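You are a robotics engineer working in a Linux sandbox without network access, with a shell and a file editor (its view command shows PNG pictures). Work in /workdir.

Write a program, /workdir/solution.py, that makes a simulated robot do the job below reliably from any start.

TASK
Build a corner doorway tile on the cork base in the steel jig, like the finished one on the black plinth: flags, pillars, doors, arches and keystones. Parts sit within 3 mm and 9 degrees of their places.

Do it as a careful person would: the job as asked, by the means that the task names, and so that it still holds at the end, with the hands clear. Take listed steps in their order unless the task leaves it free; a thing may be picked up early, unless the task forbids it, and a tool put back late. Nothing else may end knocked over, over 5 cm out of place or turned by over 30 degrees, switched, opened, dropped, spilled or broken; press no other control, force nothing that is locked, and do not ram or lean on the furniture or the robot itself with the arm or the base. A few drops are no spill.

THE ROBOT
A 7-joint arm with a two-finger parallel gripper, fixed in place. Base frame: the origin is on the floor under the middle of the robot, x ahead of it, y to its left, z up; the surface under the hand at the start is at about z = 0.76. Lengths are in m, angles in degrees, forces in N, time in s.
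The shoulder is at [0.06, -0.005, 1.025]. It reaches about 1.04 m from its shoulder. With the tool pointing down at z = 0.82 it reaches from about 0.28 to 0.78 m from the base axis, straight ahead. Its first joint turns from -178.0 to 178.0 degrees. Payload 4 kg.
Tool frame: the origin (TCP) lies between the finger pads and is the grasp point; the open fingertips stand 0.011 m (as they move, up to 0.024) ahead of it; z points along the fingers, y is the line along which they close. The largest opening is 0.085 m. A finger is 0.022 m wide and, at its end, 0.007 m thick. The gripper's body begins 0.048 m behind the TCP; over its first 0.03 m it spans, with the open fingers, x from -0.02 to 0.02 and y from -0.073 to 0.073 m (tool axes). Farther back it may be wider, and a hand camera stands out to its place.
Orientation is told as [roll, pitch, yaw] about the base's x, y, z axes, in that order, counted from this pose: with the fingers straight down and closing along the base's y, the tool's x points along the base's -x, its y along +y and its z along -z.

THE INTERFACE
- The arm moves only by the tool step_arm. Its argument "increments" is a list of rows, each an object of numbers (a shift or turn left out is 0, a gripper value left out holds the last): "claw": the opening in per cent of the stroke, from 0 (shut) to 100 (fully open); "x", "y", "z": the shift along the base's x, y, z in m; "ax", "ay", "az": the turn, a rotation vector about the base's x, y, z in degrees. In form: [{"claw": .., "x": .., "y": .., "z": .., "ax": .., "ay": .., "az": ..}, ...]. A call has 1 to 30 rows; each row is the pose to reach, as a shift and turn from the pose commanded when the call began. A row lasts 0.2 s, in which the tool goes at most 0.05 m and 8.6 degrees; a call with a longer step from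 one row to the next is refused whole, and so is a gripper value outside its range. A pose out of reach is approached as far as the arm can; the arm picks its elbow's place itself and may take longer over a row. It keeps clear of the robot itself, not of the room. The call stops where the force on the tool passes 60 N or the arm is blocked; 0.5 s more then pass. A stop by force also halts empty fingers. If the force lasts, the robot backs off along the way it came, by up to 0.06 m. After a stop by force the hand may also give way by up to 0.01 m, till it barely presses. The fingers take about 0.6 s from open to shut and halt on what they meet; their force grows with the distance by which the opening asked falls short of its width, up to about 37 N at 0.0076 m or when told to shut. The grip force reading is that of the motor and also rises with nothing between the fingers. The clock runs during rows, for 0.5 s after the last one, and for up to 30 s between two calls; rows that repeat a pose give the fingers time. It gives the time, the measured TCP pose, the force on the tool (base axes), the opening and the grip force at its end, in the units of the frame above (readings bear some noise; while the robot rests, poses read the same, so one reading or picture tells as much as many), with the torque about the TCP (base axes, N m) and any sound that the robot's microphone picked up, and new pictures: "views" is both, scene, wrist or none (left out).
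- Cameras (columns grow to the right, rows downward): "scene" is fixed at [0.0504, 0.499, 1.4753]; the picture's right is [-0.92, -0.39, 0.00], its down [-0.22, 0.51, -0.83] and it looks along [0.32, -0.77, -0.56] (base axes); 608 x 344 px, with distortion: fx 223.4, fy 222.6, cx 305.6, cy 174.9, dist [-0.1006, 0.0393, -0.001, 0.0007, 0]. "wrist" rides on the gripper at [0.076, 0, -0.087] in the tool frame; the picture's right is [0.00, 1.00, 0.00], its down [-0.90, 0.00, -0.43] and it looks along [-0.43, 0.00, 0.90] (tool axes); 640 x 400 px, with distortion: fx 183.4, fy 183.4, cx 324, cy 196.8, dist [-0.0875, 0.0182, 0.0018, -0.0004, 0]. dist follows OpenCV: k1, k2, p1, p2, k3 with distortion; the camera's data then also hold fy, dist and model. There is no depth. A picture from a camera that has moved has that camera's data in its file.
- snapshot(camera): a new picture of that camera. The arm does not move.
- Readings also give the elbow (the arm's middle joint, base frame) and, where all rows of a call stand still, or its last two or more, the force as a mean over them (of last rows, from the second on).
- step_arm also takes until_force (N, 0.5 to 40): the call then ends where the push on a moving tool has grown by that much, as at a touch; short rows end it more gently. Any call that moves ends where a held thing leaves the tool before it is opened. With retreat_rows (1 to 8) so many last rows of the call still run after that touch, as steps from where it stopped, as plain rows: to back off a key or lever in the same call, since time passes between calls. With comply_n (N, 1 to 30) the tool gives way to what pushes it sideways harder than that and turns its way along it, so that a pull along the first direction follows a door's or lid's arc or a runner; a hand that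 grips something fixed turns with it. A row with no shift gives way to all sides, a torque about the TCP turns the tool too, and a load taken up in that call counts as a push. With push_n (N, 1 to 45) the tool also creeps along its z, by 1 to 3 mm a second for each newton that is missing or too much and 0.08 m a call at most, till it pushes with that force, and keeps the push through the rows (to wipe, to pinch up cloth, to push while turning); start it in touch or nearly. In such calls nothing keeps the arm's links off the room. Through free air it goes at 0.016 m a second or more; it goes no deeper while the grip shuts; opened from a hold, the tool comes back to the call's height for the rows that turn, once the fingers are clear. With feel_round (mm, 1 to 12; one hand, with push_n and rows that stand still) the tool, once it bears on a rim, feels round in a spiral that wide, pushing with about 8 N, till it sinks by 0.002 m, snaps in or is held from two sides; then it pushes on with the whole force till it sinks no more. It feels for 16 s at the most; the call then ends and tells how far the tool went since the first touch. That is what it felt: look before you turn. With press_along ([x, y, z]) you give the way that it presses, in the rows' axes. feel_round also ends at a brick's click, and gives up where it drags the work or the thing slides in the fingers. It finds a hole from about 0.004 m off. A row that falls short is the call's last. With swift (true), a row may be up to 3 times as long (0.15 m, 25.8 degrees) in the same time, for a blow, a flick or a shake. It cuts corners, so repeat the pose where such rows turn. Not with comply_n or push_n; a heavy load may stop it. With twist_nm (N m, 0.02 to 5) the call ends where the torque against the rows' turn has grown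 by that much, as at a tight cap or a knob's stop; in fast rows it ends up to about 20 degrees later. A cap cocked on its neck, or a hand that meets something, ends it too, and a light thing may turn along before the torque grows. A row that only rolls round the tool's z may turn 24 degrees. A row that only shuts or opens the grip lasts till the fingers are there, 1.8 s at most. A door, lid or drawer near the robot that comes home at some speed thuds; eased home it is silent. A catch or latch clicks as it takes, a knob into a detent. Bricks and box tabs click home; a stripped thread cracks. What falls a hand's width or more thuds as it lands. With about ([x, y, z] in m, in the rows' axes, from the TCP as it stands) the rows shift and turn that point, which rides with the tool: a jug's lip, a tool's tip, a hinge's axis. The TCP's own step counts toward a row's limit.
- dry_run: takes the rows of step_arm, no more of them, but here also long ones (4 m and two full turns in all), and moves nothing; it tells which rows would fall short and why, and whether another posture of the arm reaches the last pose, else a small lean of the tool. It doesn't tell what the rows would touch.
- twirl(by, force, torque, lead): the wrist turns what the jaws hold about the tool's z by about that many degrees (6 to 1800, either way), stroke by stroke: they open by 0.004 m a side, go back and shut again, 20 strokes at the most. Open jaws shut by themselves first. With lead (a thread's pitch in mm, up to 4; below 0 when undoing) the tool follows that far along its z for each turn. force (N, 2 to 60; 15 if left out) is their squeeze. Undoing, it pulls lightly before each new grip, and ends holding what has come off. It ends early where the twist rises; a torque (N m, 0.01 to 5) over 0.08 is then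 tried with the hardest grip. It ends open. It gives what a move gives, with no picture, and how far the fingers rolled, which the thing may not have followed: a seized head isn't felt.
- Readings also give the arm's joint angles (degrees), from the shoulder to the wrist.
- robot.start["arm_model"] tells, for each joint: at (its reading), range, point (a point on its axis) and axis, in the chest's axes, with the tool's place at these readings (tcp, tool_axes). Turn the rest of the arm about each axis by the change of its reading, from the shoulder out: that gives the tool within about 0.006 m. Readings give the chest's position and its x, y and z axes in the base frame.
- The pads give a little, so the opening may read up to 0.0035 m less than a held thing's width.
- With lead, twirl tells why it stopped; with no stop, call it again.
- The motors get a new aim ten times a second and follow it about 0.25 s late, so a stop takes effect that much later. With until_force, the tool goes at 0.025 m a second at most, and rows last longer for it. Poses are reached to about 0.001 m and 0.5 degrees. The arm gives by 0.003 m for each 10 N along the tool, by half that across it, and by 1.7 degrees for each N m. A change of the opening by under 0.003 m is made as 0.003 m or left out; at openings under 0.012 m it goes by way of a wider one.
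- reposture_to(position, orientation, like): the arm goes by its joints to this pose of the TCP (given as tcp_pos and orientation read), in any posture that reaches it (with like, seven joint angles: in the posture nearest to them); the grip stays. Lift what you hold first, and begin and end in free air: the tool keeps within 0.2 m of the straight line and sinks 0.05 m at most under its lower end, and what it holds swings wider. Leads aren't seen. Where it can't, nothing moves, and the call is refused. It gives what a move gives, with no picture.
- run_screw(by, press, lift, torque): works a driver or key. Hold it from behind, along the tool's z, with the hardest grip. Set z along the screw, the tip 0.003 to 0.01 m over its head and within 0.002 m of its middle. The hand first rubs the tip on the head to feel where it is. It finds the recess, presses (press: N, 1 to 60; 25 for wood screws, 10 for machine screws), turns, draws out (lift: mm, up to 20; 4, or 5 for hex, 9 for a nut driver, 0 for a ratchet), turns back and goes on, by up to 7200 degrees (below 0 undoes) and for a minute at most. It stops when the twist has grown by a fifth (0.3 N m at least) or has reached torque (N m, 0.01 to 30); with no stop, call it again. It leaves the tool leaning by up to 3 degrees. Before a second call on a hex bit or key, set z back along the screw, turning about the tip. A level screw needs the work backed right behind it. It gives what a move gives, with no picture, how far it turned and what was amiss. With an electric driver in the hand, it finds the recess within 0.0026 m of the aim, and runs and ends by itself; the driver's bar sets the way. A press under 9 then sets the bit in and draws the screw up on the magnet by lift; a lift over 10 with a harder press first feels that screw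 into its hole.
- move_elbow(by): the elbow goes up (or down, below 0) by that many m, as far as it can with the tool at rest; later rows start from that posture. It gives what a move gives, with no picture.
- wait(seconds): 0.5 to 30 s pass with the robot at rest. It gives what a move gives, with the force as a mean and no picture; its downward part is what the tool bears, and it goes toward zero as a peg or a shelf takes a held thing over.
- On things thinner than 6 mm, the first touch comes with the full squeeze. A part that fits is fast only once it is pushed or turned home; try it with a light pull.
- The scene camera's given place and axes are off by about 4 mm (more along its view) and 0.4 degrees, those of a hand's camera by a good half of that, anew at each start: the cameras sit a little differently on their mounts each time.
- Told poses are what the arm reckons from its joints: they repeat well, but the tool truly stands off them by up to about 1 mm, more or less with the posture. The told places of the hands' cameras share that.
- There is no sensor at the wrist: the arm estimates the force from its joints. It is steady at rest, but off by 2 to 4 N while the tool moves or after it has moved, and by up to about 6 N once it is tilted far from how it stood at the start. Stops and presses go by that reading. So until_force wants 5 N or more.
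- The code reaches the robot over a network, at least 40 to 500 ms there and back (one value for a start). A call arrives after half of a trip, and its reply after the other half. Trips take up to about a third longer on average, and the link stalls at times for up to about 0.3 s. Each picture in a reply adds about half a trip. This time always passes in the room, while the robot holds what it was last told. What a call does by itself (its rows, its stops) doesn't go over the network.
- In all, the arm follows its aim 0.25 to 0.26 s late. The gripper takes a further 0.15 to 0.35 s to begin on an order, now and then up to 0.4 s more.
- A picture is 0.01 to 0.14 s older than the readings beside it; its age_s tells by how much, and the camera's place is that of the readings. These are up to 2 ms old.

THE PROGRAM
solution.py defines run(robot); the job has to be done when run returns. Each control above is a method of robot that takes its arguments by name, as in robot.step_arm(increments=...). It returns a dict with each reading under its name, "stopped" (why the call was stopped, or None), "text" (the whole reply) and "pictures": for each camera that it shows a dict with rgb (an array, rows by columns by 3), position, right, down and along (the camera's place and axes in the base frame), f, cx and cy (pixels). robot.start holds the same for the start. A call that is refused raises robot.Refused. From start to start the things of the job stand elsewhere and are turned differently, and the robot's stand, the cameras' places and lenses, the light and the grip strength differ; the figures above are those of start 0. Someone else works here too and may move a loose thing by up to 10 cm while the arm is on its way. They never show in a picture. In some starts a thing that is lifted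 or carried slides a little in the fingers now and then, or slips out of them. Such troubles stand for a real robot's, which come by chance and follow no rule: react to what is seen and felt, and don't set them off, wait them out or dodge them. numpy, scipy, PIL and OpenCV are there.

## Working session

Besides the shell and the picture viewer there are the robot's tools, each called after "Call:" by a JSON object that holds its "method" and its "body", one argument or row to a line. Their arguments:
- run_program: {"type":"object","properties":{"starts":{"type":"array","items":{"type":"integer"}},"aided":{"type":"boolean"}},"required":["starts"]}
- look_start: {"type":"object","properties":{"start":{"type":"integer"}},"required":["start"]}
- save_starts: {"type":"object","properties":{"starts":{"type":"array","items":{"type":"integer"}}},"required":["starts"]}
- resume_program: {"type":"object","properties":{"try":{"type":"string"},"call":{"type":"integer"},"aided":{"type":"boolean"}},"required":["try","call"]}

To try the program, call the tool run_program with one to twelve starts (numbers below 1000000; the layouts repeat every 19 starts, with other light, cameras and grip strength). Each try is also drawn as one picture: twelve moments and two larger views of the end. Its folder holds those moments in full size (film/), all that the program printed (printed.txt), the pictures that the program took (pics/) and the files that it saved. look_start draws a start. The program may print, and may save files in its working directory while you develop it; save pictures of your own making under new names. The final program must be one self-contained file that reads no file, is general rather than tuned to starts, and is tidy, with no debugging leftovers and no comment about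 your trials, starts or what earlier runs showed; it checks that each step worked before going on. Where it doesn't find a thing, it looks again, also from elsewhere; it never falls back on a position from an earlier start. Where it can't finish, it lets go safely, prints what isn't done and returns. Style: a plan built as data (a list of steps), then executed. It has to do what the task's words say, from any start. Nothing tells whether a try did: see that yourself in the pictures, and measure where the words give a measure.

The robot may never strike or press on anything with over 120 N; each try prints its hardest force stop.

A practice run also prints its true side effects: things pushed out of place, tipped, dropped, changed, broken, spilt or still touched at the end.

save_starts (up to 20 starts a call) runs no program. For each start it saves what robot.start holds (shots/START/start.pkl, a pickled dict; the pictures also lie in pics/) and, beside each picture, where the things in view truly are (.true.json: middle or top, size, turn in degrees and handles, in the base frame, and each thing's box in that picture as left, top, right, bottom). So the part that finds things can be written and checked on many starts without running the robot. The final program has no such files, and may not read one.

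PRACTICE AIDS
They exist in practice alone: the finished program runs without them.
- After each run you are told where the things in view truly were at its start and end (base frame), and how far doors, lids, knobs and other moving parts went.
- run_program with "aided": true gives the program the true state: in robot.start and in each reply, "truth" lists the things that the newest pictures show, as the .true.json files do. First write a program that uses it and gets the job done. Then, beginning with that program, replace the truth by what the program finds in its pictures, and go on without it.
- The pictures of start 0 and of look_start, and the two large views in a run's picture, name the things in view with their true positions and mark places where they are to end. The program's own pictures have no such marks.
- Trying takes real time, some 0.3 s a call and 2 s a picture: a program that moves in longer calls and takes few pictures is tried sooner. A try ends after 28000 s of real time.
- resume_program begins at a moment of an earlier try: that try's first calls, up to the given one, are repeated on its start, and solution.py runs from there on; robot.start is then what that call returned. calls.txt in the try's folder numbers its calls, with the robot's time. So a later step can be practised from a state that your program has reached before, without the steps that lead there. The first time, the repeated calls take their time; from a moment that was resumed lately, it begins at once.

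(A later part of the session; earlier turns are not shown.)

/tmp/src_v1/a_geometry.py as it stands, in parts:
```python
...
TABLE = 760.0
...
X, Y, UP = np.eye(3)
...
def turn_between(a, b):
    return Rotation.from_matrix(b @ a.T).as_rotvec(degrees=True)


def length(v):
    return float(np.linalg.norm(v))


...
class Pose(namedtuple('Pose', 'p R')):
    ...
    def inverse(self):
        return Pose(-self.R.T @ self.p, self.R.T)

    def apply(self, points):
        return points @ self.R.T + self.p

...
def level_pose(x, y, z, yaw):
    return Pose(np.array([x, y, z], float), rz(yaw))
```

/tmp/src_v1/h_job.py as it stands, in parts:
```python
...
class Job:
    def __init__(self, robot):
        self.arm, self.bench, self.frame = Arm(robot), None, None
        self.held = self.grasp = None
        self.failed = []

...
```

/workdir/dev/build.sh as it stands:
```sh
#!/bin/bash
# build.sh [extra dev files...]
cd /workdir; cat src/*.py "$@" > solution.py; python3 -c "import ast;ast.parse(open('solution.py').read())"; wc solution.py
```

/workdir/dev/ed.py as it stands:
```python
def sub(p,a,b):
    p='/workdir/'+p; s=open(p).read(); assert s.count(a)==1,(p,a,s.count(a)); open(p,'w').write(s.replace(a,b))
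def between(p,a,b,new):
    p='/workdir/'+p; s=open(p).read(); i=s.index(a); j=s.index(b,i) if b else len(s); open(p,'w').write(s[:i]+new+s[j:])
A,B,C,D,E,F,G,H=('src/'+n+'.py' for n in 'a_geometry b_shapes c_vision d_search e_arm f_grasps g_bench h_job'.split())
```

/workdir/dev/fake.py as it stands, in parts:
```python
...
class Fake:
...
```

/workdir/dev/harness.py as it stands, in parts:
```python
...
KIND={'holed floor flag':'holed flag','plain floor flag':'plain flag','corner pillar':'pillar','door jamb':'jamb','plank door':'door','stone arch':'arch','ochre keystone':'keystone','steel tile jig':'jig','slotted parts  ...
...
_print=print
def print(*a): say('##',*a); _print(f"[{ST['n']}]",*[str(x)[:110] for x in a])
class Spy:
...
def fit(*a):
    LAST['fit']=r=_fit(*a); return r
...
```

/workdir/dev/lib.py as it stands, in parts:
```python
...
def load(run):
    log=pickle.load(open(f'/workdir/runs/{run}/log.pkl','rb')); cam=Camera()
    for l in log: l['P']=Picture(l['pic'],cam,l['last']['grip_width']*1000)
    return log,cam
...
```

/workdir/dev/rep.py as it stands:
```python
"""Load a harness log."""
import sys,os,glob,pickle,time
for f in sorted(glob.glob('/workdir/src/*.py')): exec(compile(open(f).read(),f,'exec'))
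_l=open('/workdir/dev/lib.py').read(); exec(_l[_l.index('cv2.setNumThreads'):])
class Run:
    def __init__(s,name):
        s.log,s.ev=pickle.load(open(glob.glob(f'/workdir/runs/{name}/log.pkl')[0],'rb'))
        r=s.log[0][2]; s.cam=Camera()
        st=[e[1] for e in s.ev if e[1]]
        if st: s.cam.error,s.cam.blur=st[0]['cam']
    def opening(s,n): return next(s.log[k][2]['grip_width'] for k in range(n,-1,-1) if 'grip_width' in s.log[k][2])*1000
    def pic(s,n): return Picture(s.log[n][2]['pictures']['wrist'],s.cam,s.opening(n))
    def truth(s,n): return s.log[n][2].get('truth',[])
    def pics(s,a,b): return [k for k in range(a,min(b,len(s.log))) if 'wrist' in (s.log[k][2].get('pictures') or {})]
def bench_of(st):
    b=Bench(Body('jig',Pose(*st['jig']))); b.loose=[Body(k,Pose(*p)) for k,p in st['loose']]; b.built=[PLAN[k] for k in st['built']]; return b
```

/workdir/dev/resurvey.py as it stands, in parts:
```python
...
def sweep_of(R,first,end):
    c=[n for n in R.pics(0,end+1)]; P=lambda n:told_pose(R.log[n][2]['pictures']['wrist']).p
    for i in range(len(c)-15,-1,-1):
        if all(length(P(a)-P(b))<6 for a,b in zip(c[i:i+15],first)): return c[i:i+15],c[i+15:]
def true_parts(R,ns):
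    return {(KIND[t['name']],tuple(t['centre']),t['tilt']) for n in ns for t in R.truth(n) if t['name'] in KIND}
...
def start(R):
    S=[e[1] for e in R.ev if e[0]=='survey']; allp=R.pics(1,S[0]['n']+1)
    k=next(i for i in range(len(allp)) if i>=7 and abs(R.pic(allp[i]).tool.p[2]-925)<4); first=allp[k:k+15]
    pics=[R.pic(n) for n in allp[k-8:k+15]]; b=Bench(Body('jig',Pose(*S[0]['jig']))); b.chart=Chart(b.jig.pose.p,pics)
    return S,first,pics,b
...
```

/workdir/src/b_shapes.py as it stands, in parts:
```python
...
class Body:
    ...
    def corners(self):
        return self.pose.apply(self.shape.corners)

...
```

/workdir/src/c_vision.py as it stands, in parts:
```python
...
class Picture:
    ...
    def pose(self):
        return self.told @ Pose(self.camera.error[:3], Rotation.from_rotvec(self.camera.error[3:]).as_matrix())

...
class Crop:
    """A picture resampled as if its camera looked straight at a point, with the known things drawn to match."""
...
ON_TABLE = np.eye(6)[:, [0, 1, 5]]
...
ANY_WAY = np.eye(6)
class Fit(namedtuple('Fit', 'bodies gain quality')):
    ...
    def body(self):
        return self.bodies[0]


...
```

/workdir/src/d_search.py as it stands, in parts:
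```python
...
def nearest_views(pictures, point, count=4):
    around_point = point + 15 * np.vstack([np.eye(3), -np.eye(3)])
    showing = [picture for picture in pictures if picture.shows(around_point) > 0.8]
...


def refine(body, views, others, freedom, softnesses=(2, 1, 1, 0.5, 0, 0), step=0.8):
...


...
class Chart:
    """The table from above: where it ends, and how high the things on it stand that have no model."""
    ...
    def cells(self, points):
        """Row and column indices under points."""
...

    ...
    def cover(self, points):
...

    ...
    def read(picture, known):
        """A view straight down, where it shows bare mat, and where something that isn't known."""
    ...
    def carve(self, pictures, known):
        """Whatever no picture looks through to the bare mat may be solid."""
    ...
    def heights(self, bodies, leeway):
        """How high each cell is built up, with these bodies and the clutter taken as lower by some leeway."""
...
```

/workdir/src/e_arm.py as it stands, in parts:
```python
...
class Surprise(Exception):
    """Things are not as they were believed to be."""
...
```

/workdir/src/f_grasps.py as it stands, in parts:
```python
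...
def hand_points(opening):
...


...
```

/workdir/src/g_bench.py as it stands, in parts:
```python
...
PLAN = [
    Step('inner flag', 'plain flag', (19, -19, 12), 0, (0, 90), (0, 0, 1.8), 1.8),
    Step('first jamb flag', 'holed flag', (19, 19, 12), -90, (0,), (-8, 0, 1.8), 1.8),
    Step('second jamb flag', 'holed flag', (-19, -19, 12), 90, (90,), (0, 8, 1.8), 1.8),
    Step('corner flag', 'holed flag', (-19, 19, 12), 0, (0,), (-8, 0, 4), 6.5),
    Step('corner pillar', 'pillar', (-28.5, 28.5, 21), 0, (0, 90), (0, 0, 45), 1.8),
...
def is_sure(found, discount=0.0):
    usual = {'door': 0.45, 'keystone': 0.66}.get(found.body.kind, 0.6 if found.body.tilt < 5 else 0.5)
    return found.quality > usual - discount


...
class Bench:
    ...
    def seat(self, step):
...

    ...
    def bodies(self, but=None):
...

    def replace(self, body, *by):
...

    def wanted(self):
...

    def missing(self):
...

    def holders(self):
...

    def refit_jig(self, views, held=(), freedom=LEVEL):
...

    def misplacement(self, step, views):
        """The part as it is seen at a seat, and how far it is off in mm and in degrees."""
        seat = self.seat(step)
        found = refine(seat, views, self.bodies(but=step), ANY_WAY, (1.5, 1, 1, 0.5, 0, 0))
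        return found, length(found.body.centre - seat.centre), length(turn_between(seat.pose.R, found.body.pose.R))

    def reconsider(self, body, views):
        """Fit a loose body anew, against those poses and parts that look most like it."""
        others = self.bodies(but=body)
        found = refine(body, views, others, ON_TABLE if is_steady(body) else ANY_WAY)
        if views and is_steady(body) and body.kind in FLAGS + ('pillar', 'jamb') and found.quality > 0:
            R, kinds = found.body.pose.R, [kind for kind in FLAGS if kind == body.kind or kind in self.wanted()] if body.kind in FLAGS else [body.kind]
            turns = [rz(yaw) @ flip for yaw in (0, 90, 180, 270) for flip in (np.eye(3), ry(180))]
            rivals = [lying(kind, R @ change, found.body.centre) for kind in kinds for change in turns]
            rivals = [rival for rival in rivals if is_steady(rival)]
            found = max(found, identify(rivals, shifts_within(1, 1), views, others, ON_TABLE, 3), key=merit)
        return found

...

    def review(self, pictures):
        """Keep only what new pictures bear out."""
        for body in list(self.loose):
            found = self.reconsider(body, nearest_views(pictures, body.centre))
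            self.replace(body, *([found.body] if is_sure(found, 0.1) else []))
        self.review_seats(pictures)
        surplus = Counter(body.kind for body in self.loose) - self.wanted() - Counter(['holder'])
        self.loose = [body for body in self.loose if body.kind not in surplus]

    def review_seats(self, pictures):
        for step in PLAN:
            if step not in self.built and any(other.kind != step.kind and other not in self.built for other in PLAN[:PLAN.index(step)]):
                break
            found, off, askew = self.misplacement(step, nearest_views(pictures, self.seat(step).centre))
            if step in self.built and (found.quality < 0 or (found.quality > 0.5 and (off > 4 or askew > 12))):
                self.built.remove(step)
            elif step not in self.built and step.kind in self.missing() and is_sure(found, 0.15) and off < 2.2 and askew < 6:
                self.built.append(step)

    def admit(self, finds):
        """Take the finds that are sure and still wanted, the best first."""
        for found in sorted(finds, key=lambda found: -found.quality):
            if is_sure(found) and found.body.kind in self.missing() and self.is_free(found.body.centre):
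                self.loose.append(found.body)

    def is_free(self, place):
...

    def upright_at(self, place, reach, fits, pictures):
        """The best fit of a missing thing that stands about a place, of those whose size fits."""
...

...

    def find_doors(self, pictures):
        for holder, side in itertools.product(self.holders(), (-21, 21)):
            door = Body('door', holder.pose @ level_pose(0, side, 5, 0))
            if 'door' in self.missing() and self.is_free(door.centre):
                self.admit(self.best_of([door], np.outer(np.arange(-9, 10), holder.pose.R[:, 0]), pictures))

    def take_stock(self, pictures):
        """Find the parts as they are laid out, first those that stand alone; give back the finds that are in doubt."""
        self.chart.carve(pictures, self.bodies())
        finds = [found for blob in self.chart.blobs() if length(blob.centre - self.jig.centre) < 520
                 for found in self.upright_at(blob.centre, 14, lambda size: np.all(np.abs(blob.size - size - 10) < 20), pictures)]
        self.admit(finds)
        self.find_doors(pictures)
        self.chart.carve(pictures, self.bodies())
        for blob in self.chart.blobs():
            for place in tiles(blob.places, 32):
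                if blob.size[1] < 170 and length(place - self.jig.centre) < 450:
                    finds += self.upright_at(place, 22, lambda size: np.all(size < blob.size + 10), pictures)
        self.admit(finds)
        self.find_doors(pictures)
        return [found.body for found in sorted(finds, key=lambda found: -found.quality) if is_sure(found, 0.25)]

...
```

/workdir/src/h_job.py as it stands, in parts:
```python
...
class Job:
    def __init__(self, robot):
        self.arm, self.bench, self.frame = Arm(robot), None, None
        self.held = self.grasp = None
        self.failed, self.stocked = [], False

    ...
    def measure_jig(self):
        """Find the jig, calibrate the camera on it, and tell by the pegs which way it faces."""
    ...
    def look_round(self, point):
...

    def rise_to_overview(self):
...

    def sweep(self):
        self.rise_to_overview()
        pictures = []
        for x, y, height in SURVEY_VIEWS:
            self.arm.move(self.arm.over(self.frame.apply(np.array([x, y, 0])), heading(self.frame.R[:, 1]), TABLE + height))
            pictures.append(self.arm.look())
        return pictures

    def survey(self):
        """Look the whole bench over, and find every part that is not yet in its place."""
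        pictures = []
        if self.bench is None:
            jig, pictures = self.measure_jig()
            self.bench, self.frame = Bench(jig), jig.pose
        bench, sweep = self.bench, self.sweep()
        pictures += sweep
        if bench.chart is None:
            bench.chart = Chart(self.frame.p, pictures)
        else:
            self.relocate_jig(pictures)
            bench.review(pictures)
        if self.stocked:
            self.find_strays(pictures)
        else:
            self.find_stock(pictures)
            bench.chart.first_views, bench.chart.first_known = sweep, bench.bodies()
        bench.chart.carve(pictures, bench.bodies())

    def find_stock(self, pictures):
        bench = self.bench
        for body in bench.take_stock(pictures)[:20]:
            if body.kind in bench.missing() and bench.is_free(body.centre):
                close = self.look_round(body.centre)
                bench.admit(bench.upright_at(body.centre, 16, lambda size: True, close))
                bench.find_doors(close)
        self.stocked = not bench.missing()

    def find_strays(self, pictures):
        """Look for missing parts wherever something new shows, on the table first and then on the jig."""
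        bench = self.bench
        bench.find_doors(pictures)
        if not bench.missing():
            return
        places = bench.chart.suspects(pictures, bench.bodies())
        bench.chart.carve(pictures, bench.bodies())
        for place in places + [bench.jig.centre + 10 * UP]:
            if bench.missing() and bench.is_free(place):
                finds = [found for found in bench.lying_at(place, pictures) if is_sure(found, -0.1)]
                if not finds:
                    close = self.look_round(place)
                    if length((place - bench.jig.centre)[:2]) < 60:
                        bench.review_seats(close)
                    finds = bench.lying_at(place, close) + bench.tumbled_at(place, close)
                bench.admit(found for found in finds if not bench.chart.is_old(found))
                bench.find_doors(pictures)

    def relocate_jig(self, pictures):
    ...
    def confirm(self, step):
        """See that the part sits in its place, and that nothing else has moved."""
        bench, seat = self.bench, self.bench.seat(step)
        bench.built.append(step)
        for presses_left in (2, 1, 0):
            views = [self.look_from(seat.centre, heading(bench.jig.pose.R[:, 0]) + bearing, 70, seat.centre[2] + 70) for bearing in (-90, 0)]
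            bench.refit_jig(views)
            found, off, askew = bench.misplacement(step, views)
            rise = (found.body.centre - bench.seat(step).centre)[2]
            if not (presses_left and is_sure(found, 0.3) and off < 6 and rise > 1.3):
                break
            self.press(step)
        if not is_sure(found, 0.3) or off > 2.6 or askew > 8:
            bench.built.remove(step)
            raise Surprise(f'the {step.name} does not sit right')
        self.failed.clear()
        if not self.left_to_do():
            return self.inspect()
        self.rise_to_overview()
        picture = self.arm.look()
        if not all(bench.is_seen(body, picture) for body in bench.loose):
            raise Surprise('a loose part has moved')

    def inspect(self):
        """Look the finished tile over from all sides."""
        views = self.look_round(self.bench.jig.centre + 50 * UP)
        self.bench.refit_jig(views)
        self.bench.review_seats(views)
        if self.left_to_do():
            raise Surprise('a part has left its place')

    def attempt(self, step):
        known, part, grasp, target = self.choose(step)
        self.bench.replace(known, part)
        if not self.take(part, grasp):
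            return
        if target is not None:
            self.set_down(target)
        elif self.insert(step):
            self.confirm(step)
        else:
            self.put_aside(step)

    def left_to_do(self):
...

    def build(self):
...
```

```bash
cd /workdir; export OMP_NUM_THREADS=1 OPENBLAS_NUM_THREADS=1; cat > dev/absent.py <<'E'
"""quality of absent parts at their seats, and of empty holder slots"""
exec(open('/workdir/dev/rep.py').read())
for name in sys.argv[1:]:
    R=Run(name); out=[]; done=set()
    for e in R.ev:
        if e[0]!='sits': continue
        st,k,nv=e[1:]; n=st['n']; b=bench_of(st); ns=R.pics(0,n+1)
        if nv!=2 or k==12 or k in done or st['built']!=list(range(k+1)): continue
        done.add(k); step=PLAN[k+1]; V=[R.pic(m) for m in ns[-2:]]; seat=b.seat(step)
        crops=[Crop(v,seat.centre,seat.shape.radius+12,.8,b.bodies(but=step)) for v in V]
        still=fit([seat],crops,ANY_WAY,()); f=fit([seat],crops,ANY_WAY,(1.5,1,1,.5,0,0))
        out.append(f'{k+1}:{still.quality:.2f}/{f.quality:.2f}')
    print(name,*out)
    S,first,pics,b=start(R); out=[]
    for st in S[1:]:
        r=sweep_of(R,first,st['n'])
        if not r: continue
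        b=bench_of(st); pics=[R.pic(n) for n in r[0]]; T=true_parts(R,r[0]); b.loose=[x for x in b.loose if x.kind!='door']
        for holder in b.holders():
          for side in (-21,21):
            door=Body('door',holder.pose@level_pose(0,side,5,0)); V=nearest_views(pics,door.centre)
            f=refine(door,V,b.bodies(),ON_TABLE,(3,2,1,1,.5,0,0)); there=any(t[0]=='door' and length(np.array(t[1])*1000-door.centre)<12 for t in T)
            out.append(f"{'DOOR' if there else 'empty'} {f.quality:.2f} {holder.pose.inverse().apply(f.body.pose.p)[:2].round()}")
    print('   ',*out)
E
(python3 dev/absent.py 016_start300 016_start301 016_start302 > /tmp/o1 2>&1 & python3 dev/absent.py 016_start303 016_start304 016_start305 > /tmp/o2 2>&1; wait); cat /tmp/o1 /tmp/o2
```

```text
016_start300 1:-7.73/-7.83 2:-7.67/-7.68 3:-6.17/-6.68 4:-1.62/-1.58 5:-1.81/-1.66 6:-2.34/-2.35 7:-1.24/-1.11 8:-2.28/-2.01
Traceback (most recent call last):
  File "/workdir/dev/absent.py", line 14, in <module>
    S,first,pics,b=start(R); out=[]
                   ^^^^^
NameError: name 'start' is not defined. Did you mean: 'Chart'?
016_start303 1:-8.96/-9.03 2:-9.22/-9.59 3:-7.28/-7.99 4:-1.55/-1.51 5:-2.47/-2.28 6:-3.00/-2.98 7:-1.37/-1.21 8:-3.35/-3.02
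Traceback (most recent call last):
  File "/workdir/dev/absent.py", line 14, in <module>
    S,first,pics,b=start(R); out=[]
                   ^^^^^
NameError: name 'start' is not defined. Did you mean: 'Chart'?
```

```bash
cd /workdir; export OMP_NUM_THREADS=1 OPENBLAS_NUM_THREADS=1; sed -i "s#^exec(open('/workdir/dev/rep.py').read())#LIB=1; exec(open('/workdir/dev/resurvey.py').read())#" dev/absent.py
(python3 dev/absent.py 016_start300 016_start301 016_start302 > /tmp/o1 2>&1 & python3 dev/absent.py 016_start303 016_start304 016_start305 > /tmp/o2 2>&1; wait); cat /tmp/o1 /tmp/o2
```

```text
016_start300 1:-7.73/-7.83 2:-7.67/-7.68 3:-6.17/-6.68 4:-1.62/-1.58 5:-1.81/-1.66 6:-2.34/-2.35 7:-1.24/-1.11 8:-2.28/-2.01
    empty -1.37 [  2. -21.] DOOR 0.61 [ 0. 21.] empty -1.38 [  2. -21.] DOOR 0.62 [ 0. 21.] empty -1.47 [  2. -21.] DOOR 0.62 [ 0. 21.] empty -1.43 [  2. -21.] DOOR 0.63 [ 0. 21.] empty -1.35 [  2. -21.] DOOR 0.62 [ 0. 21.] empty -1.41 [  2. -21.] DOOR 0.60 [ 0. 21.]
016_start301 1:-9.58/-9.30 2:-8.90/-9.55 3:-7.52/-8.44 4:-1.82/-1.61 5:-1.81/-1.44 6:-2.80/-2.71 7:-1.31/-1.23 8:-3.09/-2.59 9:-1.03/-0.94 10:-2.84/-2.93 11:-2.78/-2.86 12:-6.44/-5.76
    DOOR 0.54 [  0. -22.] DOOR 0.56 [ 1. 21.] empty -1.95 [ -1. -23.] empty -1.84 [ 0. 21.]
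016_start302 1:-5.84/-5.82 2:-6.47/-6.51 3:-4.61/-4.74 4:-1.66/-1.54 5:-1.53/-1.24 6:-2.54/-2.41 7:-1.08/-1.04 8:-2.14/-2.00 9:-0.85/-0.78 10:-1.96/-1.93 11:-1.98/-1.96 12:-3.93/-3.72
    DOOR 0.58 [  0. -21.] DOOR 0.54 [ 0. 22.]
016_start303 1:-8.96/-9.03 2:-9.22/-9.59 3:-7.28/-7.99 4:-1.55/-1.51 5:-2.47/-2.28 6:-3.00/-2.98 7:-1.37/-1.21 8:-3.35/-3.02
    DOOR 0.59 [  0. -21.] DOOR 0.62 [ 0. 21.] DOOR 0.60 [  0. -21.] DOOR 0.63 [ 0. 21.] DOOR 0.34 [  1. -24.] empty -0.90 [ 1. 20.] DOOR 0.32 [  1. -24.] empty -0.89 [ 0. 20.] DOOR 0.37 [ -0. -25.] empty -0.95 [ 1. 20.]
016_start304 1:-8.06/-8.05 2:-7.18/-7.20 3:-5.91/-6.55 4:-1.44/-1.30 5:-2.23/-1.63 6:-3.06/-3.07 7:-1.23/-1.21 8:-2.74/-2.51 9:-1.01/-0.91
    empty -1.29 [ -0. -22.] empty -1.58 [-1. 20.] empty -1.35 [  0. -22.] empty -1.58 [-0. 20.]
016_start305 1:-8.82/-8.73 2:-8.81/-8.98 3:-6.93/-7.54 4:-1.95/-1.84 5:-2.60/-2.53 6:-2.40/-2.25 7:-1.14/-1.13 8:-2.75/-2.67 9:-0.98/-0.88 10:-2.81/-2.96 11:-2.18/-2.18 12:-5.17/-4.64
    empty -2.52 [  2. -22.] empty -1.95 [ 0. 20.]
```

```bash
cd /workdir; python3 - <<'E'
exec(open('dev/ed.py').read())
sub(G,"{'door': 0.45, 'keystone': 0.66}","{'door': 0.4, 'keystone': 0.66}")
between(G,"    def misplacement","    def reconsider",'''    def misplacement(self, step, views):
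        """The part as it is seen at a seat, and how far it is off in mm and in degrees; only a clear departure counts."""
        seat = self.seat(step)
        crops = [Crop(view, seat.centre, seat.shape.radius + 12, 0.8, self.bodies(but=step)) for view in views]
        still, moved = (fit([seat], crops, ANY_WAY, softnesses) for softnesses in ((), (1.5, 1, 1, 0.5, 0, 0)))
        found = moved if moved.quality > still.quality + 0.04 else still
        return found, length(found.body.centre - seat.centre), length(turn_between(seat.pose.R, found.body.pose.R))

''')
between(G,"    def review(self","    def review_seats",'''    def review(self, pictures):
        """Keep only the loose things that new pictures bear out."""
        for body in list(self.loose):
            found = self.reconsider(body, nearest_views(pictures, body.centre))
            self.replace(body, *([found.body] if is_sure(found, 0.1) else []))

''')
between(G,"    def review_seats","    def admit",'''    def review_seats(self, views):
        """Strike off parts that have left their seats, and count those that have come to sit in theirs."""
        for step in PLAN:
            if step not in self.built and any(other.kind != step.kind and other not in self.built for other in PLAN[:PLAN.index(step)]):
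                continue
            found, off, askew = self.misplacement(step, views)
            if step in self.built and (found.quality < 0 or (found.quality > 0.5 and (off > 4 or askew > 12))):
                self.built.remove(step)
            elif step not in self.built and step.kind in self.missing() and is_sure(found, 0.15) and off < 2.2 and askew < 6:
                self.built.append(step)
        surplus = Counter(body.kind for body in self.loose) - self.wanted() - Counter(['holder'])
        self.loose = [body for body in self.loose if body.kind not in surplus]

''')
between(G,"    def find_doors","    def take_stock",'''    def find_doors(self, pictures):
        for holder, side in itertools.product(self.holders(), (-21, 21)):
            door = Body('door', holder.pose @ level_pose(0, side, 5, 0))
            if 'door' in self.missing() and self.is_free(door.centre):
                found = refine(door, nearest_views(pictures, door.centre), self.bodies(), ON_TABLE, (3, 2, 1, 1, 0.5, 0, 0))
                if is_sure(found, 0.15):
                    self.loose.append(found.body)

''')
between(H,"    def survey(self","    def find_strays",'''    def survey(self):
        """Look the whole bench over, and find every part that is not yet in its place."""
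        if self.bench is None or self.bench.chart is None:
            jig, pictures = self.measure_jig()
            self.bench, self.frame = Bench(jig), jig.pose
            bench, sweep = self.bench, self.sweep()
            pictures += sweep
            bench.chart = Chart(self.frame.p, pictures)
            self.find_stock(pictures)
            bench.chart.first_views, bench.chart.first_known = sweep, bench.bodies()
        else:
            bench, pictures = self.bench, self.sweep()
            self.relocate_jig(pictures)
            bench.review(pictures)
            self.review_tile()
            self.find_strays(pictures)
            if bench.missing():
                self.find_stock(pictures)
        bench.chart.carve(pictures, bench.bodies())

    def review_tile(self):
        views = self.look_round(self.bench.jig.centre + 50 * UP)
        self.bench.refit_jig(views)
        self.bench.review_seats(views)

    def find_stock(self, pictures):
        bench = self.bench
        for body in bench.take_stock(pictures)[:20]:
            if body.kind in bench.missing() and bench.is_free(body.centre):
                close = self.look_round(body.centre)
                bench.admit(bench.upright_at(body.centre, 16, lambda size: True, close))
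                bench.find_doors(close)

''')
sub(H,"""                    if length((place - bench.jig.centre)[:2]) < 60:
                        bench.review_seats(close)
""","")
sub(H,"self.failed, self.stocked = [], False","self.failed = []")
between(H,"        if not self.left_to_do():\n            return self.inspect()","        self.rise_to_overview()\n        picture","""        if not self.left_to_do():
            self.review_tile()
            if self.left_to_do():
                raise Surprise('a part has left its place')
            return
""")
between(H,"    def inspect","    def attempt","")
E
sed -n '/def confirm/,/def attempt/p' src/h_job.py; cat dev/fake.py
```

```text
    def confirm(self, step):
        """See that the part sits in its place, and that nothing else has moved."""
        bench, seat = self.bench, self.bench.seat(step)
        bench.built.append(step)
        for presses_left in (2, 1, 0):
            views = [self.look_from(seat.centre, heading(bench.jig.pose.R[:, 0]) + bearing, 70, seat.centre[2] + 70) for bearing in (-90, 0)]
            bench.refit_jig(views)
            found, off, askew = bench.misplacement(step, views)
            rise = (found.body.centre - bench.seat(step).centre)[2]
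            if not (presses_left and is_sure(found, 0.3) and off < 6 and rise > 1.3):
                break
            self.press(step)
        if not is_sure(found, 0.3) or off > 2.6 or askew > 8:
            bench.built.remove(step)
            raise Surprise(f'the {step.name} does not sit right')
        self.failed.clear()
        if not self.left_to_do():
            self.review_tile()
            if self.left_to_do():
                raise Surprise('a part has left its place')
            return
        self.rise_to_overview()
        picture = self.arm.look()
        if not all(bench.is_seen(body, picture) for body in bench.loose):
            raise Surprise('a loose part has moved')

    def attempt(self, step):
"""A kinematic stand-in for the robot, for finding logic errors.  fake.py RUN [drop calls...]"""
import sys,os,glob,pickle
os.environ['REPLAY']='1'
for f in sorted(glob.glob('/workdir/src/*.py'))+['/workdir/dev/harness.py']: exec(compile(open(f).read(),f,'exec'))
_a=np.radians(25.5)
MOUNT=Pose(np.array([76.,0,-87]),np.column_stack([[0,1,0],[-np.cos(_a),0,-np.sin(_a)],[-np.sin(_a),0,np.cos(_a)]]))
K=np.array([[183.4,0,324],[0,183.4,196.8],[0,0,1]]); DIST=[-0.0875,0.0182,0.0018,-0.0004,0]
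uv=np.stack(np.meshgrid(np.arange(640),np.arange(400)),-1).reshape(-1,1,2).astype(np.float32)
RAYS=cv2.undistortPointsIter(uv,K,np.array(DIST),None,None,(3,50,1e-6)).reshape(400,640,2)
class Fake:
    class Refused(Exception): pass
    def __init__(s,log,drops,seed=0):
        T={(t['name'],tuple(t['centre'])):t for l in log for t in l['truth']}.values(); s.B=[]; s.drops=drops; s.rng=np.random.default_rng(seed)
        for t in T:
            k=KIND.get(t['name'])
            if k is None:
                if 'size' not in t: continue
                a,b,c=np.array(t['size'])*500; k=t['name']; PIECES['holder'],old=[box((-a,a),(-b,b),(0,2*c),(1.6,.6))],PIECES['holder']; SHAPES[k]=Shape('holder'); PIECES['holder']=old
            s.B.append(Body(k,level_pose(t['centre'][0]*1000,t['centre'][1]*1000,t['foot_top_z'][0]*1000,t['yaw'])))
        s.jig=[b for b in s.B if b.kind=='jig'][0]; s.held=None; s.w=85; s.t=0; s.grips=0
        az=heading(s.jig.centre-SHOULDER)+25; s.pose=Pose(at_height(SHOULDER+rz(az)@X*420,1060),facing(az+100)); s.start=s.reply(pic=True)
    def reply(s,stopped=None,pic=False):
        r=dict(stopped=stopped,time_s=s.t,tcp_pos=(s.pose.p/1000).tolist(),orientation=Rotation.from_matrix(s.pose.R@DOWN).as_euler('xyz',degrees=True).tolist(),grip_width=s.w/1000); r['joint angles']=posture(s.pose).tolist()
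        if pic:
            eye=s.pose@MOUNT; c=Crop.__new__(Crop); c.frame=eye; c.focal=200; c.half=480; c.slopes=np.arange(-480,481,dtype=np.float32)/200
            c.rays=np.stack(np.broadcast_arrays(c.slopes,c.slopes[:,None],np.float32(1)),-1); size=(961,961)
            B=[b for b in s.B+([s.held.at(s.pose@s.held.pose)] if s.held else []) if eye.inverse().apply(b.corners)[:,2].min()>5]
            d=c.rays@eye.R.T; g=s.jig.pose.inverse().apply(eye.p+d*((TABLE-eye.p[2])/np.minimum(d[...,2:],-1e-3)))
            col=np.where(((g[...,1]>-200)&(g[...,1]<380)&(g[...,0]>-480))[...,None],np.float32(MAT),np.float32((1.1,.5)))
            im=c.draw(Layer(np.zeros(size,np.float32),col,np.zeros(size,int)),B).colour
            im=cv2.remap(blur(im,.7),np.float32(RAYS*200+480),None,cv2.INTER_LINEAR)
            rgb=np.dstack([im[...,0]+im[...,1]/2,im[...,0],im[...,0]-im[...,1]/2])*[70,76,88]+s.rng.normal(0,1.5,(400,640,3))
            r['pictures']={'wrist':dict(rgb=np.clip(rgb,0,255).astype(np.uint8),position=eye.p/1000,right=eye.R[:,0],down=eye.R[:,1],along=eye.R[:,2],f=183.4,fy=183.4,cx=324,cy=196.8,dist=DIST)}
        return r
    def snapshot(s,camera): return s.reply(pic=True)
    def reposture_to(s,position,orientation,like):
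        s.pose=Pose(np.array(position)*1000,Rotation.from_euler('xyz',orientation,degrees=True).as_matrix()@DOWN); return s.reply()
    def floor(s,b):
        for st in PLAN:
            seat=s.jig.pose@level_pose(*st.place,st.yaw)
            if st.kind==b.kind and length((seat.p-b.pose.p)[:2])<3 and abs(seat.p[2]-b.pose.p[2])<10: return seat.p[2]
        return TABLE
    def step_arm(s,increments,until_force=None,**kw):
        assert 1<=len(increments)<=30; p0=s.pose
        for r in increments:
            new=Pose(p0.p+[r.get(k,0)*1000 for k in 'xyz'],turn([r.get(k,0) for k in('ax','ay','az')])@p0.R); s.t+=.2
            assert length(new.p-s.pose.p)<=50 and length(turn_between(s.pose.R,new.R))<=8.6
            q=posture(new)
            if not(3<q[3]<145 and abs(q[5])<117 and abs(q[6])<175): say('LIMIT',q)
            down=new.p[2]<s.pose.p[2]; s.pose=new
            pts=s.pose.apply(hand_points(round(s.w)))
            if s.held: pts=np.vstack([pts,(s.pose@s.held.pose).apply(s.held.shape.skin[::9])])
            for b in s.B:
                m=pts[np.linalg.norm(pts-b.centre,axis=1)<b.shape.radius]
                if len(m) and not until_force and b.shape.outside_by(b.pose.inverse().apply(m)).min()<-1 and b.kind!='jig' and not (s.held and b.kind=='holder'): say('HIT',b.kind,s.pose.p)
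            if s.held:
                b=s.held.at(s.pose@s.held.pose); gap=b.corners[:,2].min()-s.floor(b)
                if gap<0 and down: s.pose=s.pose.shifted(-gap*UP); return s.reply('the force on the tool changed')
                if s.grips in s.drops and gap>11:
                    s.drops.remove(s.grips); s.held=None; s.w=0
                    for _ in range(200):
                        n=lying(b.kind,rz(s.rng.uniform(0,360))@aligning(b.shape.rests[s.rng.integers(1,len(b.shape.rests))],UP),b.centre+s.rng.normal(0,40,3))
                        if all(o.shape.outside_by(o.pose.inverse().apply(n.pose.apply(n.shape.skin[::9]))).min()>2 for o in s.B) and s.jig.pose.inverse().apply(n.centre)[1]>-170: break
                    s.B.append(n); say('DROPPED',n.kind,s.jig.pose.inverse().apply(n.centre),n.pose.R[2]); return s.reply('the held thing left the tool')
            if 'claw' in r:
                w=r['claw']*.85
                if s.held and w>s.w+1:
                    b=s.held.at(s.pose@s.held.pose); up=max(b.shape.rests,key=lambda u:u@b.pose.R[2]); n=lying(b.kind,aligning(b.pose.R@up,UP)@b.pose.R,b.centre)
                    s.B.append(n.at(n.pose.shifted((s.floor(b)-TABLE)*UP))); s.held=None
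                elif not s.held and w<s.w:
                    for b in s.B:
                        if b.shape.rests[1:]:
                            h=s.pose.inverse()@b.pose; k=h.apply(b.shape.skin); k=k[(abs(k[:,0])<11)&(k[:,2]<tip_ahead(np.ptp(k[:,1])/2))&(k[:,2]>-20)]
                            if len(k) and np.abs(k[:,1]).max()<s.w/2+.5 and np.ptp(k[:,1])>w:
                                w=np.ptp(k[:,1]); s.held=b.at(h.shifted(-Y*(k[:,1].max()+k[:,1].min())/2)); s.B.remove(b); s.grips+=1; break
                s.w=w
        return s.reply()
if __name__=='__main__':
    log=pickle.load(open(glob.glob(f'/workdir/runs/01[12]_start{sys.argv[1]}/log.pkl')[-1],'rb'))
    run(Fake(log,[int(x) for x in sys.argv[2:]],int(sys.argv[1]))); open(f'/tmp/fake{sys.argv[1]}.txt','w').write('\n'.join(DIAG)+'\n')
```

```bash
cd /workdir; export OMP_NUM_THREADS=1 OPENBLAS_NUM_THREADS=1; (python3 dev/fake.py 100 2 6 9 > /tmp/o1 2>&1 & python3 dev/fake.py 107 1 8 12 > /tmp/o2 2>&1; wait); cat /tmp/o1 /tmp/o2; grep -h "HIT\|LIMIT\|DROPPED\|survey" /tmp/fake100.txt /tmp/fake107.txt | cut -c1-200; dev/build.sh dev/harness.py
```

```text
[83] first jamb flag: the held thing left the tool
[189] second jamb flag: the held thing left the tool
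[273] second jamb flag: the held thing left the tool
[637] The tile is built.
calls 637 sim 556s real 321s cpu 310s feels 0
[61] inner flag: the held thing left the tool
[234] corner flag: the held thing left the tool
[351] first jamb: the held thing left the tool
[629] The tile is built.
calls 629 sim 538s real 328s cpu 316s feels 0
[50 30s] survey 55s cpu missing [] built 0 cam [ 0.  0.  0.  0. -0.  0.] 0.80 []
[82 61s] DROPPED holed flag [-121.2  -99.3   18.3] [1. 0. 0.]
[83 61s] HIT holed flag [ 383.1 -427.3  814.9]
[123 91s] survey 31s cpu missing [] built 1 cam [ 0.  0.  0.  0. -0.  0.] 0.80 [('hol', -121, -99, 18, 90)]
[188 153s] DROPPED holed flag [-166.2  -45.8   18.3] [-1.  0.  0.]
[229 180s] survey 29s cpu missing [] built 2 cam [ 0.  0.  0.  0. -0.  0.] 0.80 [('hol', -166, -46, 18, 90)]
[272 222s] DROPPED holed flag [-204.4 -113.2   18.3] [ 0. -1.  0.]
[313 249s] survey 32s cpu missing [] built 2 cam [ 0.  0.  0.  0. -0.  0.] 0.80 [('hol', -205, -113, 18, 90)]
[401 328s] HIT holed flag [ 296.8 -544.4  798.4]
[597 525s] HIT finished sample tile [ 481.8 -588.3  807.6]
[598 526s] HIT finished sample tile [ 481.5 -588.7  807.7]
[600 526s] HIT finished sample tile [ 481.5 -588.7  794. ]
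[601 527s] HIT finished sample tile [ 481.5 -588.7  809.9]
[50 31s] survey 61s cpu missing [] built 0 cam [-0. -0.  0.  0.  0.  0.] 0.80 []
[60 41s] DROPPED plain flag [-142.3   69.2   18.3] [-1.  0.  0.]
[101 71s] survey 31s cpu missing [] built 0 cam [-0. -0.  0.  0.  0.  0.] 0.80 [('pla', -142, 69, 18, 90)]
[160 130s] HIT plaster mixing bowl [ 613.2 -268.8  804.4]
[160 130s] HIT plaster mixing bowl [ 616.  -274.4  805.1]
[160 130s] HIT plaster mixing bowl [ 618.8 -280.   805.8]
[160 130s] HIT plaster mixing bowl [ 621.6 -285.7  806.4]
[160 130s] HIT plaster mixing bowl [ 624.5 -291.3  807.1]
[160 130s] HIT plaster mixing bowl [ 627.3 -296.9  807.8]
[160 130s] HIT plaster mixing bowl [ 630.1 -302.5  808.5]
[160 130s] HIT plaster mixing bowl [ 632.9 -308.2  809.1]
[160 130s] HIT plaster mixing bowl [ 635.7 -313.8  809.8]
[160 130s] HIT plaster mixing bowl [ 638.5 -319.4  810.5]
[160 130s] HIT plaster mixing bowl [ 641.3 -325.   811.2]
[160 130s] HIT plaster mixing bowl [ 644.1 -330.6  811.8]
[160 130s] HIT plaster mixing bowl [ 646.9 -336.3  812.5]
[162 133s] HIT plaster mixing bowl [ 632.8 -333.8  812.5]
[162 133s] HIT plaster mixing bowl [ 618.6 -331.3  812.5]
[162 133s] HIT plaster mixing bowl [ 604.4 -328.8  813.1]
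[162 133s] HIT plaster mixing bowl [ 590.2 -326.3  819.1]
[233 186s] DROPPED holed flag [367.3 -58.8  18.3] [-1.  0.  0.]
[274 217s] survey 29s cpu missing [] built 3 cam [-0. -0.  0.  0.  0.  0.] 0.80 [('hol', 367, -59, 18, 90)]
[308 253s] HIT holed flag [ 453.5 -245.8  798.4]
[350 288s] DROPPED jamb [-81.5 -86.6   9.2] [ 0. -1.  0.]
[391 315s] survey 35s cpu missing [] built 5 cam [-0. -0.  0.  0.  0.  0.] 0.80 [('jam', -82, -87, 9, 90)]
[441 356s] HIT plaster mixing bowl [ 576.6 -257.4  806.8]
[441 356s] HIT plaster mixing bowl [ 581.9 -263.1  805.7]
[441 356s] HIT plaster mixing bowl [ 587.3 -268.5  804.6]
[441 356s] HIT plaster mixing bowl [ 592.7 -274.   803.4]
[443 361s] HIT plaster mixing bowl [ 592.7 -273.9  803.4]
[445 362s] HIT plaster mixing bowl [ 592.7 -274.1  788.3]
[446 362s] HIT plaster mixing bowl [ 592.7 -274.1  797.1]
[446 362s] HIT plaster mixing bowl [ 592.7 -274.1  805.9]
 1813  9945 98494 solution.py
```

```bash
cd /workdir; export OMP_NUM_THREADS=1 OPENBLAS_NUM_THREADS=1; cat > /tmp/t1.py <<'E'
import sys; sys.argv=['x']; __name__='lib'
exec(open('/workdir/dev/fake.py').read())
log=pickle.load(open(glob.glob(f'/workdir/runs/01[12]_start107/log.pkl')[-1],'rb'))
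F=Fake(log,[],107); ST['t0']=time.time(); job=Job(Spy(F)); job.survey(); ch=job.bench.chart
im=cv2.applyColorMap(np.uint8(np.clip(ch.heights(job.bench.bodies(),0)-TABLE,0,160)*1.5),cv2.COLORMAP_JET); im[~ch.table]//=2
for b in F.B:
    h=cv2.convexHull(np.int32((b.corners[:,:2]-ch.origin)/2)); cv2.polylines(im,[h],True,(255,255,255),1)
    if b.kind not in KIND.values(): m=ch.cover(b.corners); _print(b.kind,b.shape.high,np.percentile(ch.clutter[m],[0,10,50,90]))
cv2.imwrite('/tmp/a.png',cv2.resize(im,None,fx=1.6,fy=1.6))
E
python3 /tmp/t1.py; sed -n '/^\[1[0-6][0-9] /p' /tmp/fake107.txt | grep -v HIT | cut -c1-220 | tail -8; sed -n '/^\[5[6-9][0-9] /p' /tmp/fake100.txt | cut -c1-220 | tail -12
```

```text
rough plaster cast [51. 38. 13.] [15. 21. 39. 57.]
finished sample tile [ 52.  52. 115.] [117. 128. 128. 128.]
stirring rod [125.    3.5   7. ] [ 9.  9. 15. 21.]
plaster mixing bowl [52.  50.5 61. ] [  0. 128. 128. 128.]
open tile box [62.5 62.5 35. ] [  0.   0.   0. 128.]
single doorway tile [25.5 25.5 59. ] [63. 69. 87. 99.]
red basecoat brush [92.5  4.5  9. ] [  0.   0.  15. 128.]
grey floor tile [25.5 25.5  9. ] [15. 15. 33. 45.]
yellow stippling brush [92.5  5.  10. ] [ 9.  15.  15.  47.2]
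basing gravel tub [33. 32. 65.] [  0.   0.   0. 128.]
[141 117s]   sits inner flag q 0.95 [0. 0. 0.] 0.0 
[144 118s] == first jamb flag 0.9s at [  37. -126.    4.] r 310 up [0. 0. 1.] slack 7 turn: close [1. 0. 0.] slants 10 10 -> up [0. 0. 1.] at [-127.  127.    4.]
[150 122s]   examine q 0.95 moved [0. 0. 0.] 0.0 
[154 124s]   took w 36.6 hold-nominal [ 0.  0. -0.]
[156 128s]   hold same [-0.  0.] -0.0 to seat [180.3  26.5   2.1] 
[160 130s] == first jamb flag 0.2s at [-127.  127.    4.] r 596 up [0. 0. 1.] slack 7 direct
[166 136s]   examine q 0.95 moved [-0.1 -0.2  0. ] 0.1 
[169 137s]   took w 36.6 hold-nominal [-0. -0.  0.]
[566 499s]   sits second arch q 0.92 [0. 0. 0.] 0.0 
[568 500s] == first keystone 0.3s at [ 110. -111.    8.] r 426 up [0. 0. 1.] slack 7 direct
[574 506s]   examine q 0.97 moved [ 0. -0.  0.] 0.1 
[578 507s]   took w 20.5 hold-nominal [ 0.  0. -0.]
[580 511s]   jig q 0.93 [-0.1  0.1 -0.6] -0.0 z -0.5
[580 511s]   hold CHANGED [-0.2 -0.9] -0.7 to seat [ 0.2 -0.3 30.3] 
[588 518s]   jig q 0.94 [ 0.1 -0.   0.5] -0.0 z 0.0
[588 518s]   sits first keystone q 0.93 [ 0.7 -0.1 -0. ] 0.4 
[590 519s] == second keystone 2.3s at [-208.   66.    8.] r 725 up [0. 0. 1.] slack 2.5 turn: close [0. 1. 0.] slants 20 20 -> up [0. 0. 1.] at [-150.  -31.    8.]
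[597 525s]   examine q 0.95 moved [-0. -0.  0.] 0.4 
[597 525s] HIT finished sample tile [ 481.8 -588.3  807.6]
[598 526s] HIT finished sample tile [ 481.5 -588.7  807.7]
```

View /tmp/a.png

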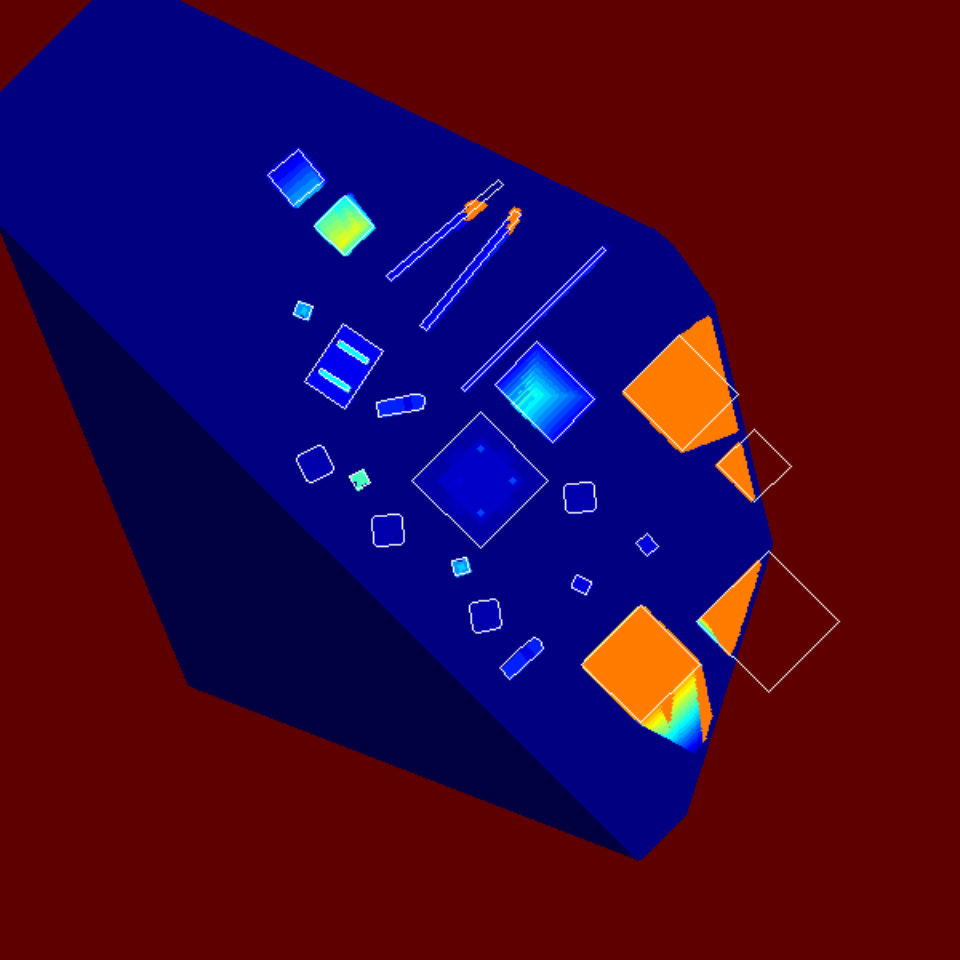

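```bash
cd /workdir; export OMP_NUM_THREADS=1 OPENBLAS_NUM_THREADS=1; cat > /tmp/t1.py <<'E'
import sys; sys.argv=['x']; __name__='lib'
exec(open('/workdir/dev/fake.py').read())
log=pickle.load(open(glob.glob(f'/workdir/runs/01[12]_start107/log.pkl')[-1],'rb'))
F=Fake(log,[1,8,12],107); ST['t0']=time.time(); job=Job(Spy(F))
_g=Job.glide
def glide(job,goal,op):
    _g(job,goal,op)
    if any('bowl' in d for d in DIAG):
        ch=job.bench.chart
        im=cv2.applyColorMap(np.uint8(np.clip(ch.heights(job.bench.bodies(),0)-TABLE,0,160)*1.5),cv2.COLORMAP_JET); im[~ch.table]//=2
        for b in F.B:
            h=cv2.convexHull(np.int32((b.corners[:,:2]-ch.origin)/2)); cv2.polylines(im,[h],True,(255,255,255),1)
        pts=job.arm.pose.apply(hand_points(50)); im[ch.cells(pts[::7])]=255
        cv2.imwrite('/tmp/a.png',cv2.resize(im[150:500,200:550],None,fx=2,fy=2)); _print(goal.p,job.arm.pose.p); os._exit(0)
Job.glide=glide
job.build()
E
python3 -u /tmp/t1.py
```

```text
[61] inner flag: the held thing left the tool
[ 646.9 -336.   812.6] [ 646.9 -336.   812.6]
```

View /tmp/a.png

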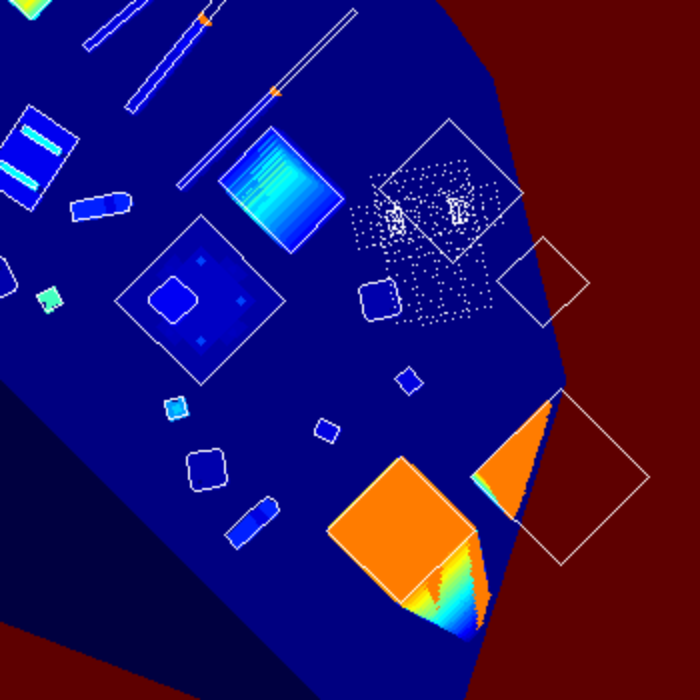

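```bash
cd /workdir; grep -h "slack [24]" runs/01[456]*/diag.txt | cut -c1-200 | head -20; cat dev/plantest.py; ls shots | wc -l; ls data
```

```text
[103 177s] == inner flag 0.5s at [423. 182.   4.] r 754 up [ 0.  0. -1.] slack 4 turn: close [-1. -0. -0.] slants 30 60 -> up [0. 1. 0.] at [456.  -7.  18.]
[147 259s] == inner flag 1.3s at [ 54. 115.   4.] r 649 up [ 0.  0. -1.] slack 4 turn: close [-0. -1. -0.] slants 50 40 -> up [1. 0. 0.] at [120.  56.  18.]
[190 349s] == inner flag 0.8s at [ 54. 114.   4.] r 649 up [ 0. -0. -1.] slack 4 turn: close [1. 0. 0.] slants 40 50 -> up [ 0. -1.  0.] at [120.  56.  18.]
[233 419s] == inner flag 0.9s at [ 53. 115.   4.] r 649 up [ 0. -0. -1.] slack 4 turn: close [1. 0. 0.] slants 40 50 -> up [ 0. -1.  0.] at [120.  56.  18.]
[271 481s] == inner flag 1.0s at [ 53. 115.   4.] r 650 up [ 0.  0. -1.] slack 4 turn: close [0. 1. 0.] slants 0 0 -> up [ 0.  0. -1.] at [120.  56.   4.]
[275 496s] == inner flag 1.1s at [ 52. 114.   4.] r 649 up [ 0. -0. -1.] slack 4 turn: close [1. 0. 0.] slants 0 0 -> up [ 0.  0. -1.] at [120.  56.   4.]
[316 554s] == inner flag 1.5s at [ 53. 115.   4.] r 649 up [ 0. -0. -1.] slack 4 turn: close [-1. -0. -0.] slants 0 0 -> up [ 0.  0. -1.] at [120.  56.   4.]
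[176 310s] == corner flag 2.1s at [-250.   81.    4.] r 773 up [0. 0. 1.] slack 2.5 turn: close [1. 0. 0.] slants 40 40 -> up [0. 0. 1.] at [150. -30.   4.]
"""plantest.py RUN: chains of regrasps from random lying poses."""
LIB=1
exec(open('/workdir/dev/resurvey.py').read())
R=Run(sys.argv[1]); S,first,pics,b=start(R); b0=bench_of(S[0]); b0.chart=b.chart; b0.chart.carve(pics,b0.bodies())
job=Job.__new__(Job); job.bench=b0; job.failed=[]; rng=np.random.default_rng(int(sys.argv[2])); base=list(b0.loose)
for step in [PLAN[k] for k in (0,3,4,5,7,9,11)]:
  for up in SHAPES[step.kind].rests:
    b0.loose=[x for x in base if x.kind!=step.kind]; b0.built=PLAN[:PLAN.index(step)]
    T=Terrain(b0.chart,b0.bodies(),0)
    while True:
        part=lying(step.kind,rz(rng.uniform(0,360))@aligning(up,UP),b0.jig.centre+rng.normal(0,130,3))
        if T.gap(part.pose.apply(part.shape.skin))>-.6 and b0.chart.table[b0.chart.cells(part.centre)]: break
    line=f"{step.kind} up {up.round(1)} at {b0.jig.pose.inverse().apply(part.centre).round()[:2]} r {length((part.centre-SHOULDER)[:2]):.0f}:"; t=time.time()
    b0.loose.append(part)
    for n in range(6):
        try: known,p,g,target=job.choose(step)
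        except Stuck: line+=' STUCK'; break
        if target is None: line+=f' seat({g.slack})'; break
        a,c=p.pose@g.tool,target.pose@g.tool
        line+=f" [{angle_between(a.R[:,2],-UP):.0f}/{angle_between(c.R[:,2],-UP):.0f} w{g.width:.0f} s{g.slack} -> {target.pose.R[2].round(1)}]"
        b0.replace(known,target)
    print(line,f'{time.time()-t:.0f}s',flush=True)
19
holds_015.pkl
more_door_014.pkl
more_door_hand.pkl
more_holed flag_015e.pkl
more_holed flag_hand.pkl
more_jamb_hand.pkl
more_pillar_hand.pkl
more_plain flag_hand.pkl
obs_arch.pkl
obs_door.pkl
obs_holder.pkl
obs_holed flag.pkl
obs_jamb.pkl
obs_keystone.pkl
obs_pillar.pkl
obs_plain flag.pkl
poses_arch.pkl
poses_door.pkl
poses_holed flag.pkl
poses_jamb.pkl
poses_keystone.pkl
poses_pillar.pkl
poses_plain flag.pkl
tex_arch.pkl
tex_door.pkl
tex_holed flag.pkl
tex_jamb.pkl
tex_keystone.pkl
tex_pillar.pkl
tex_plain flag.pkl
v1
```

```bash
cd /workdir; grep -n "def carve" -A14 src/d_search.py; grep -n "SURVEY_VIEWS" -A2 src/h_job.py | head; grep -l "slack 2.5" runs/01[456]*/diag.txt
```

```text
151:    def carve(self, pictures, known):
152-        """Whatever no picture looks through to the bare mat may be solid."""
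153-        self.clear[:] = self.odd[:] = 0
154-        for picture in pictures:
155-            crop, bare, strange = self.read(picture, known)
156-            on_table = self.warp(crop, ~grow(~self.table, 2), 0, flags=0)
157-            bare = ~grow(~bare, 1) & on_table
158-            for k, height in enumerate(self.LEVELS):
159-                self.clear[k] += self.warp(crop, bare, height)
160-                self.odd[k] += self.warp(crop, strange & on_table, height)
161-        solid = np.logical_and.accumulate(self.clear == 0) & ndimage.binary_opening((self.clear[0] == 0) & (self.odd[0] >= 2), iterations=2)
162-        self.clutter = np.float32(np.minimum(solid.sum(0) * 6 + 3 * solid[0], self.TALLEST))
163-
164-    def blobs(self):
165-        solid = ((self.odd[1:4] >= 2) & (self.odd[1:4] >= 4 * np.int16(self.clear[1:4]))).any(0) & self.table
9:SURVEY_VIEWS = ([(x, -100, 165) for x in range(-270, 381, 130)] + [(x, 90, 165) for x in range(380, -271, -130)]
10-                + [(-190, 0, 260), (60, 0, 260), (310, 0, 260)])
11-# (straight to the seat?, room beside each pad, room round the hand, leeway on the height of unknown things), best first
--
69:        for x, y, height in SURVEY_VIEWS:
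70-            self.arm.move(self.arm.over(self.frame.apply(np.array([x, y, 0])), heading(self.frame.R[:, 1]), TABLE + height))
71-            pictures.append(self.arm.look())
runs/016_start301/diag.txt
```

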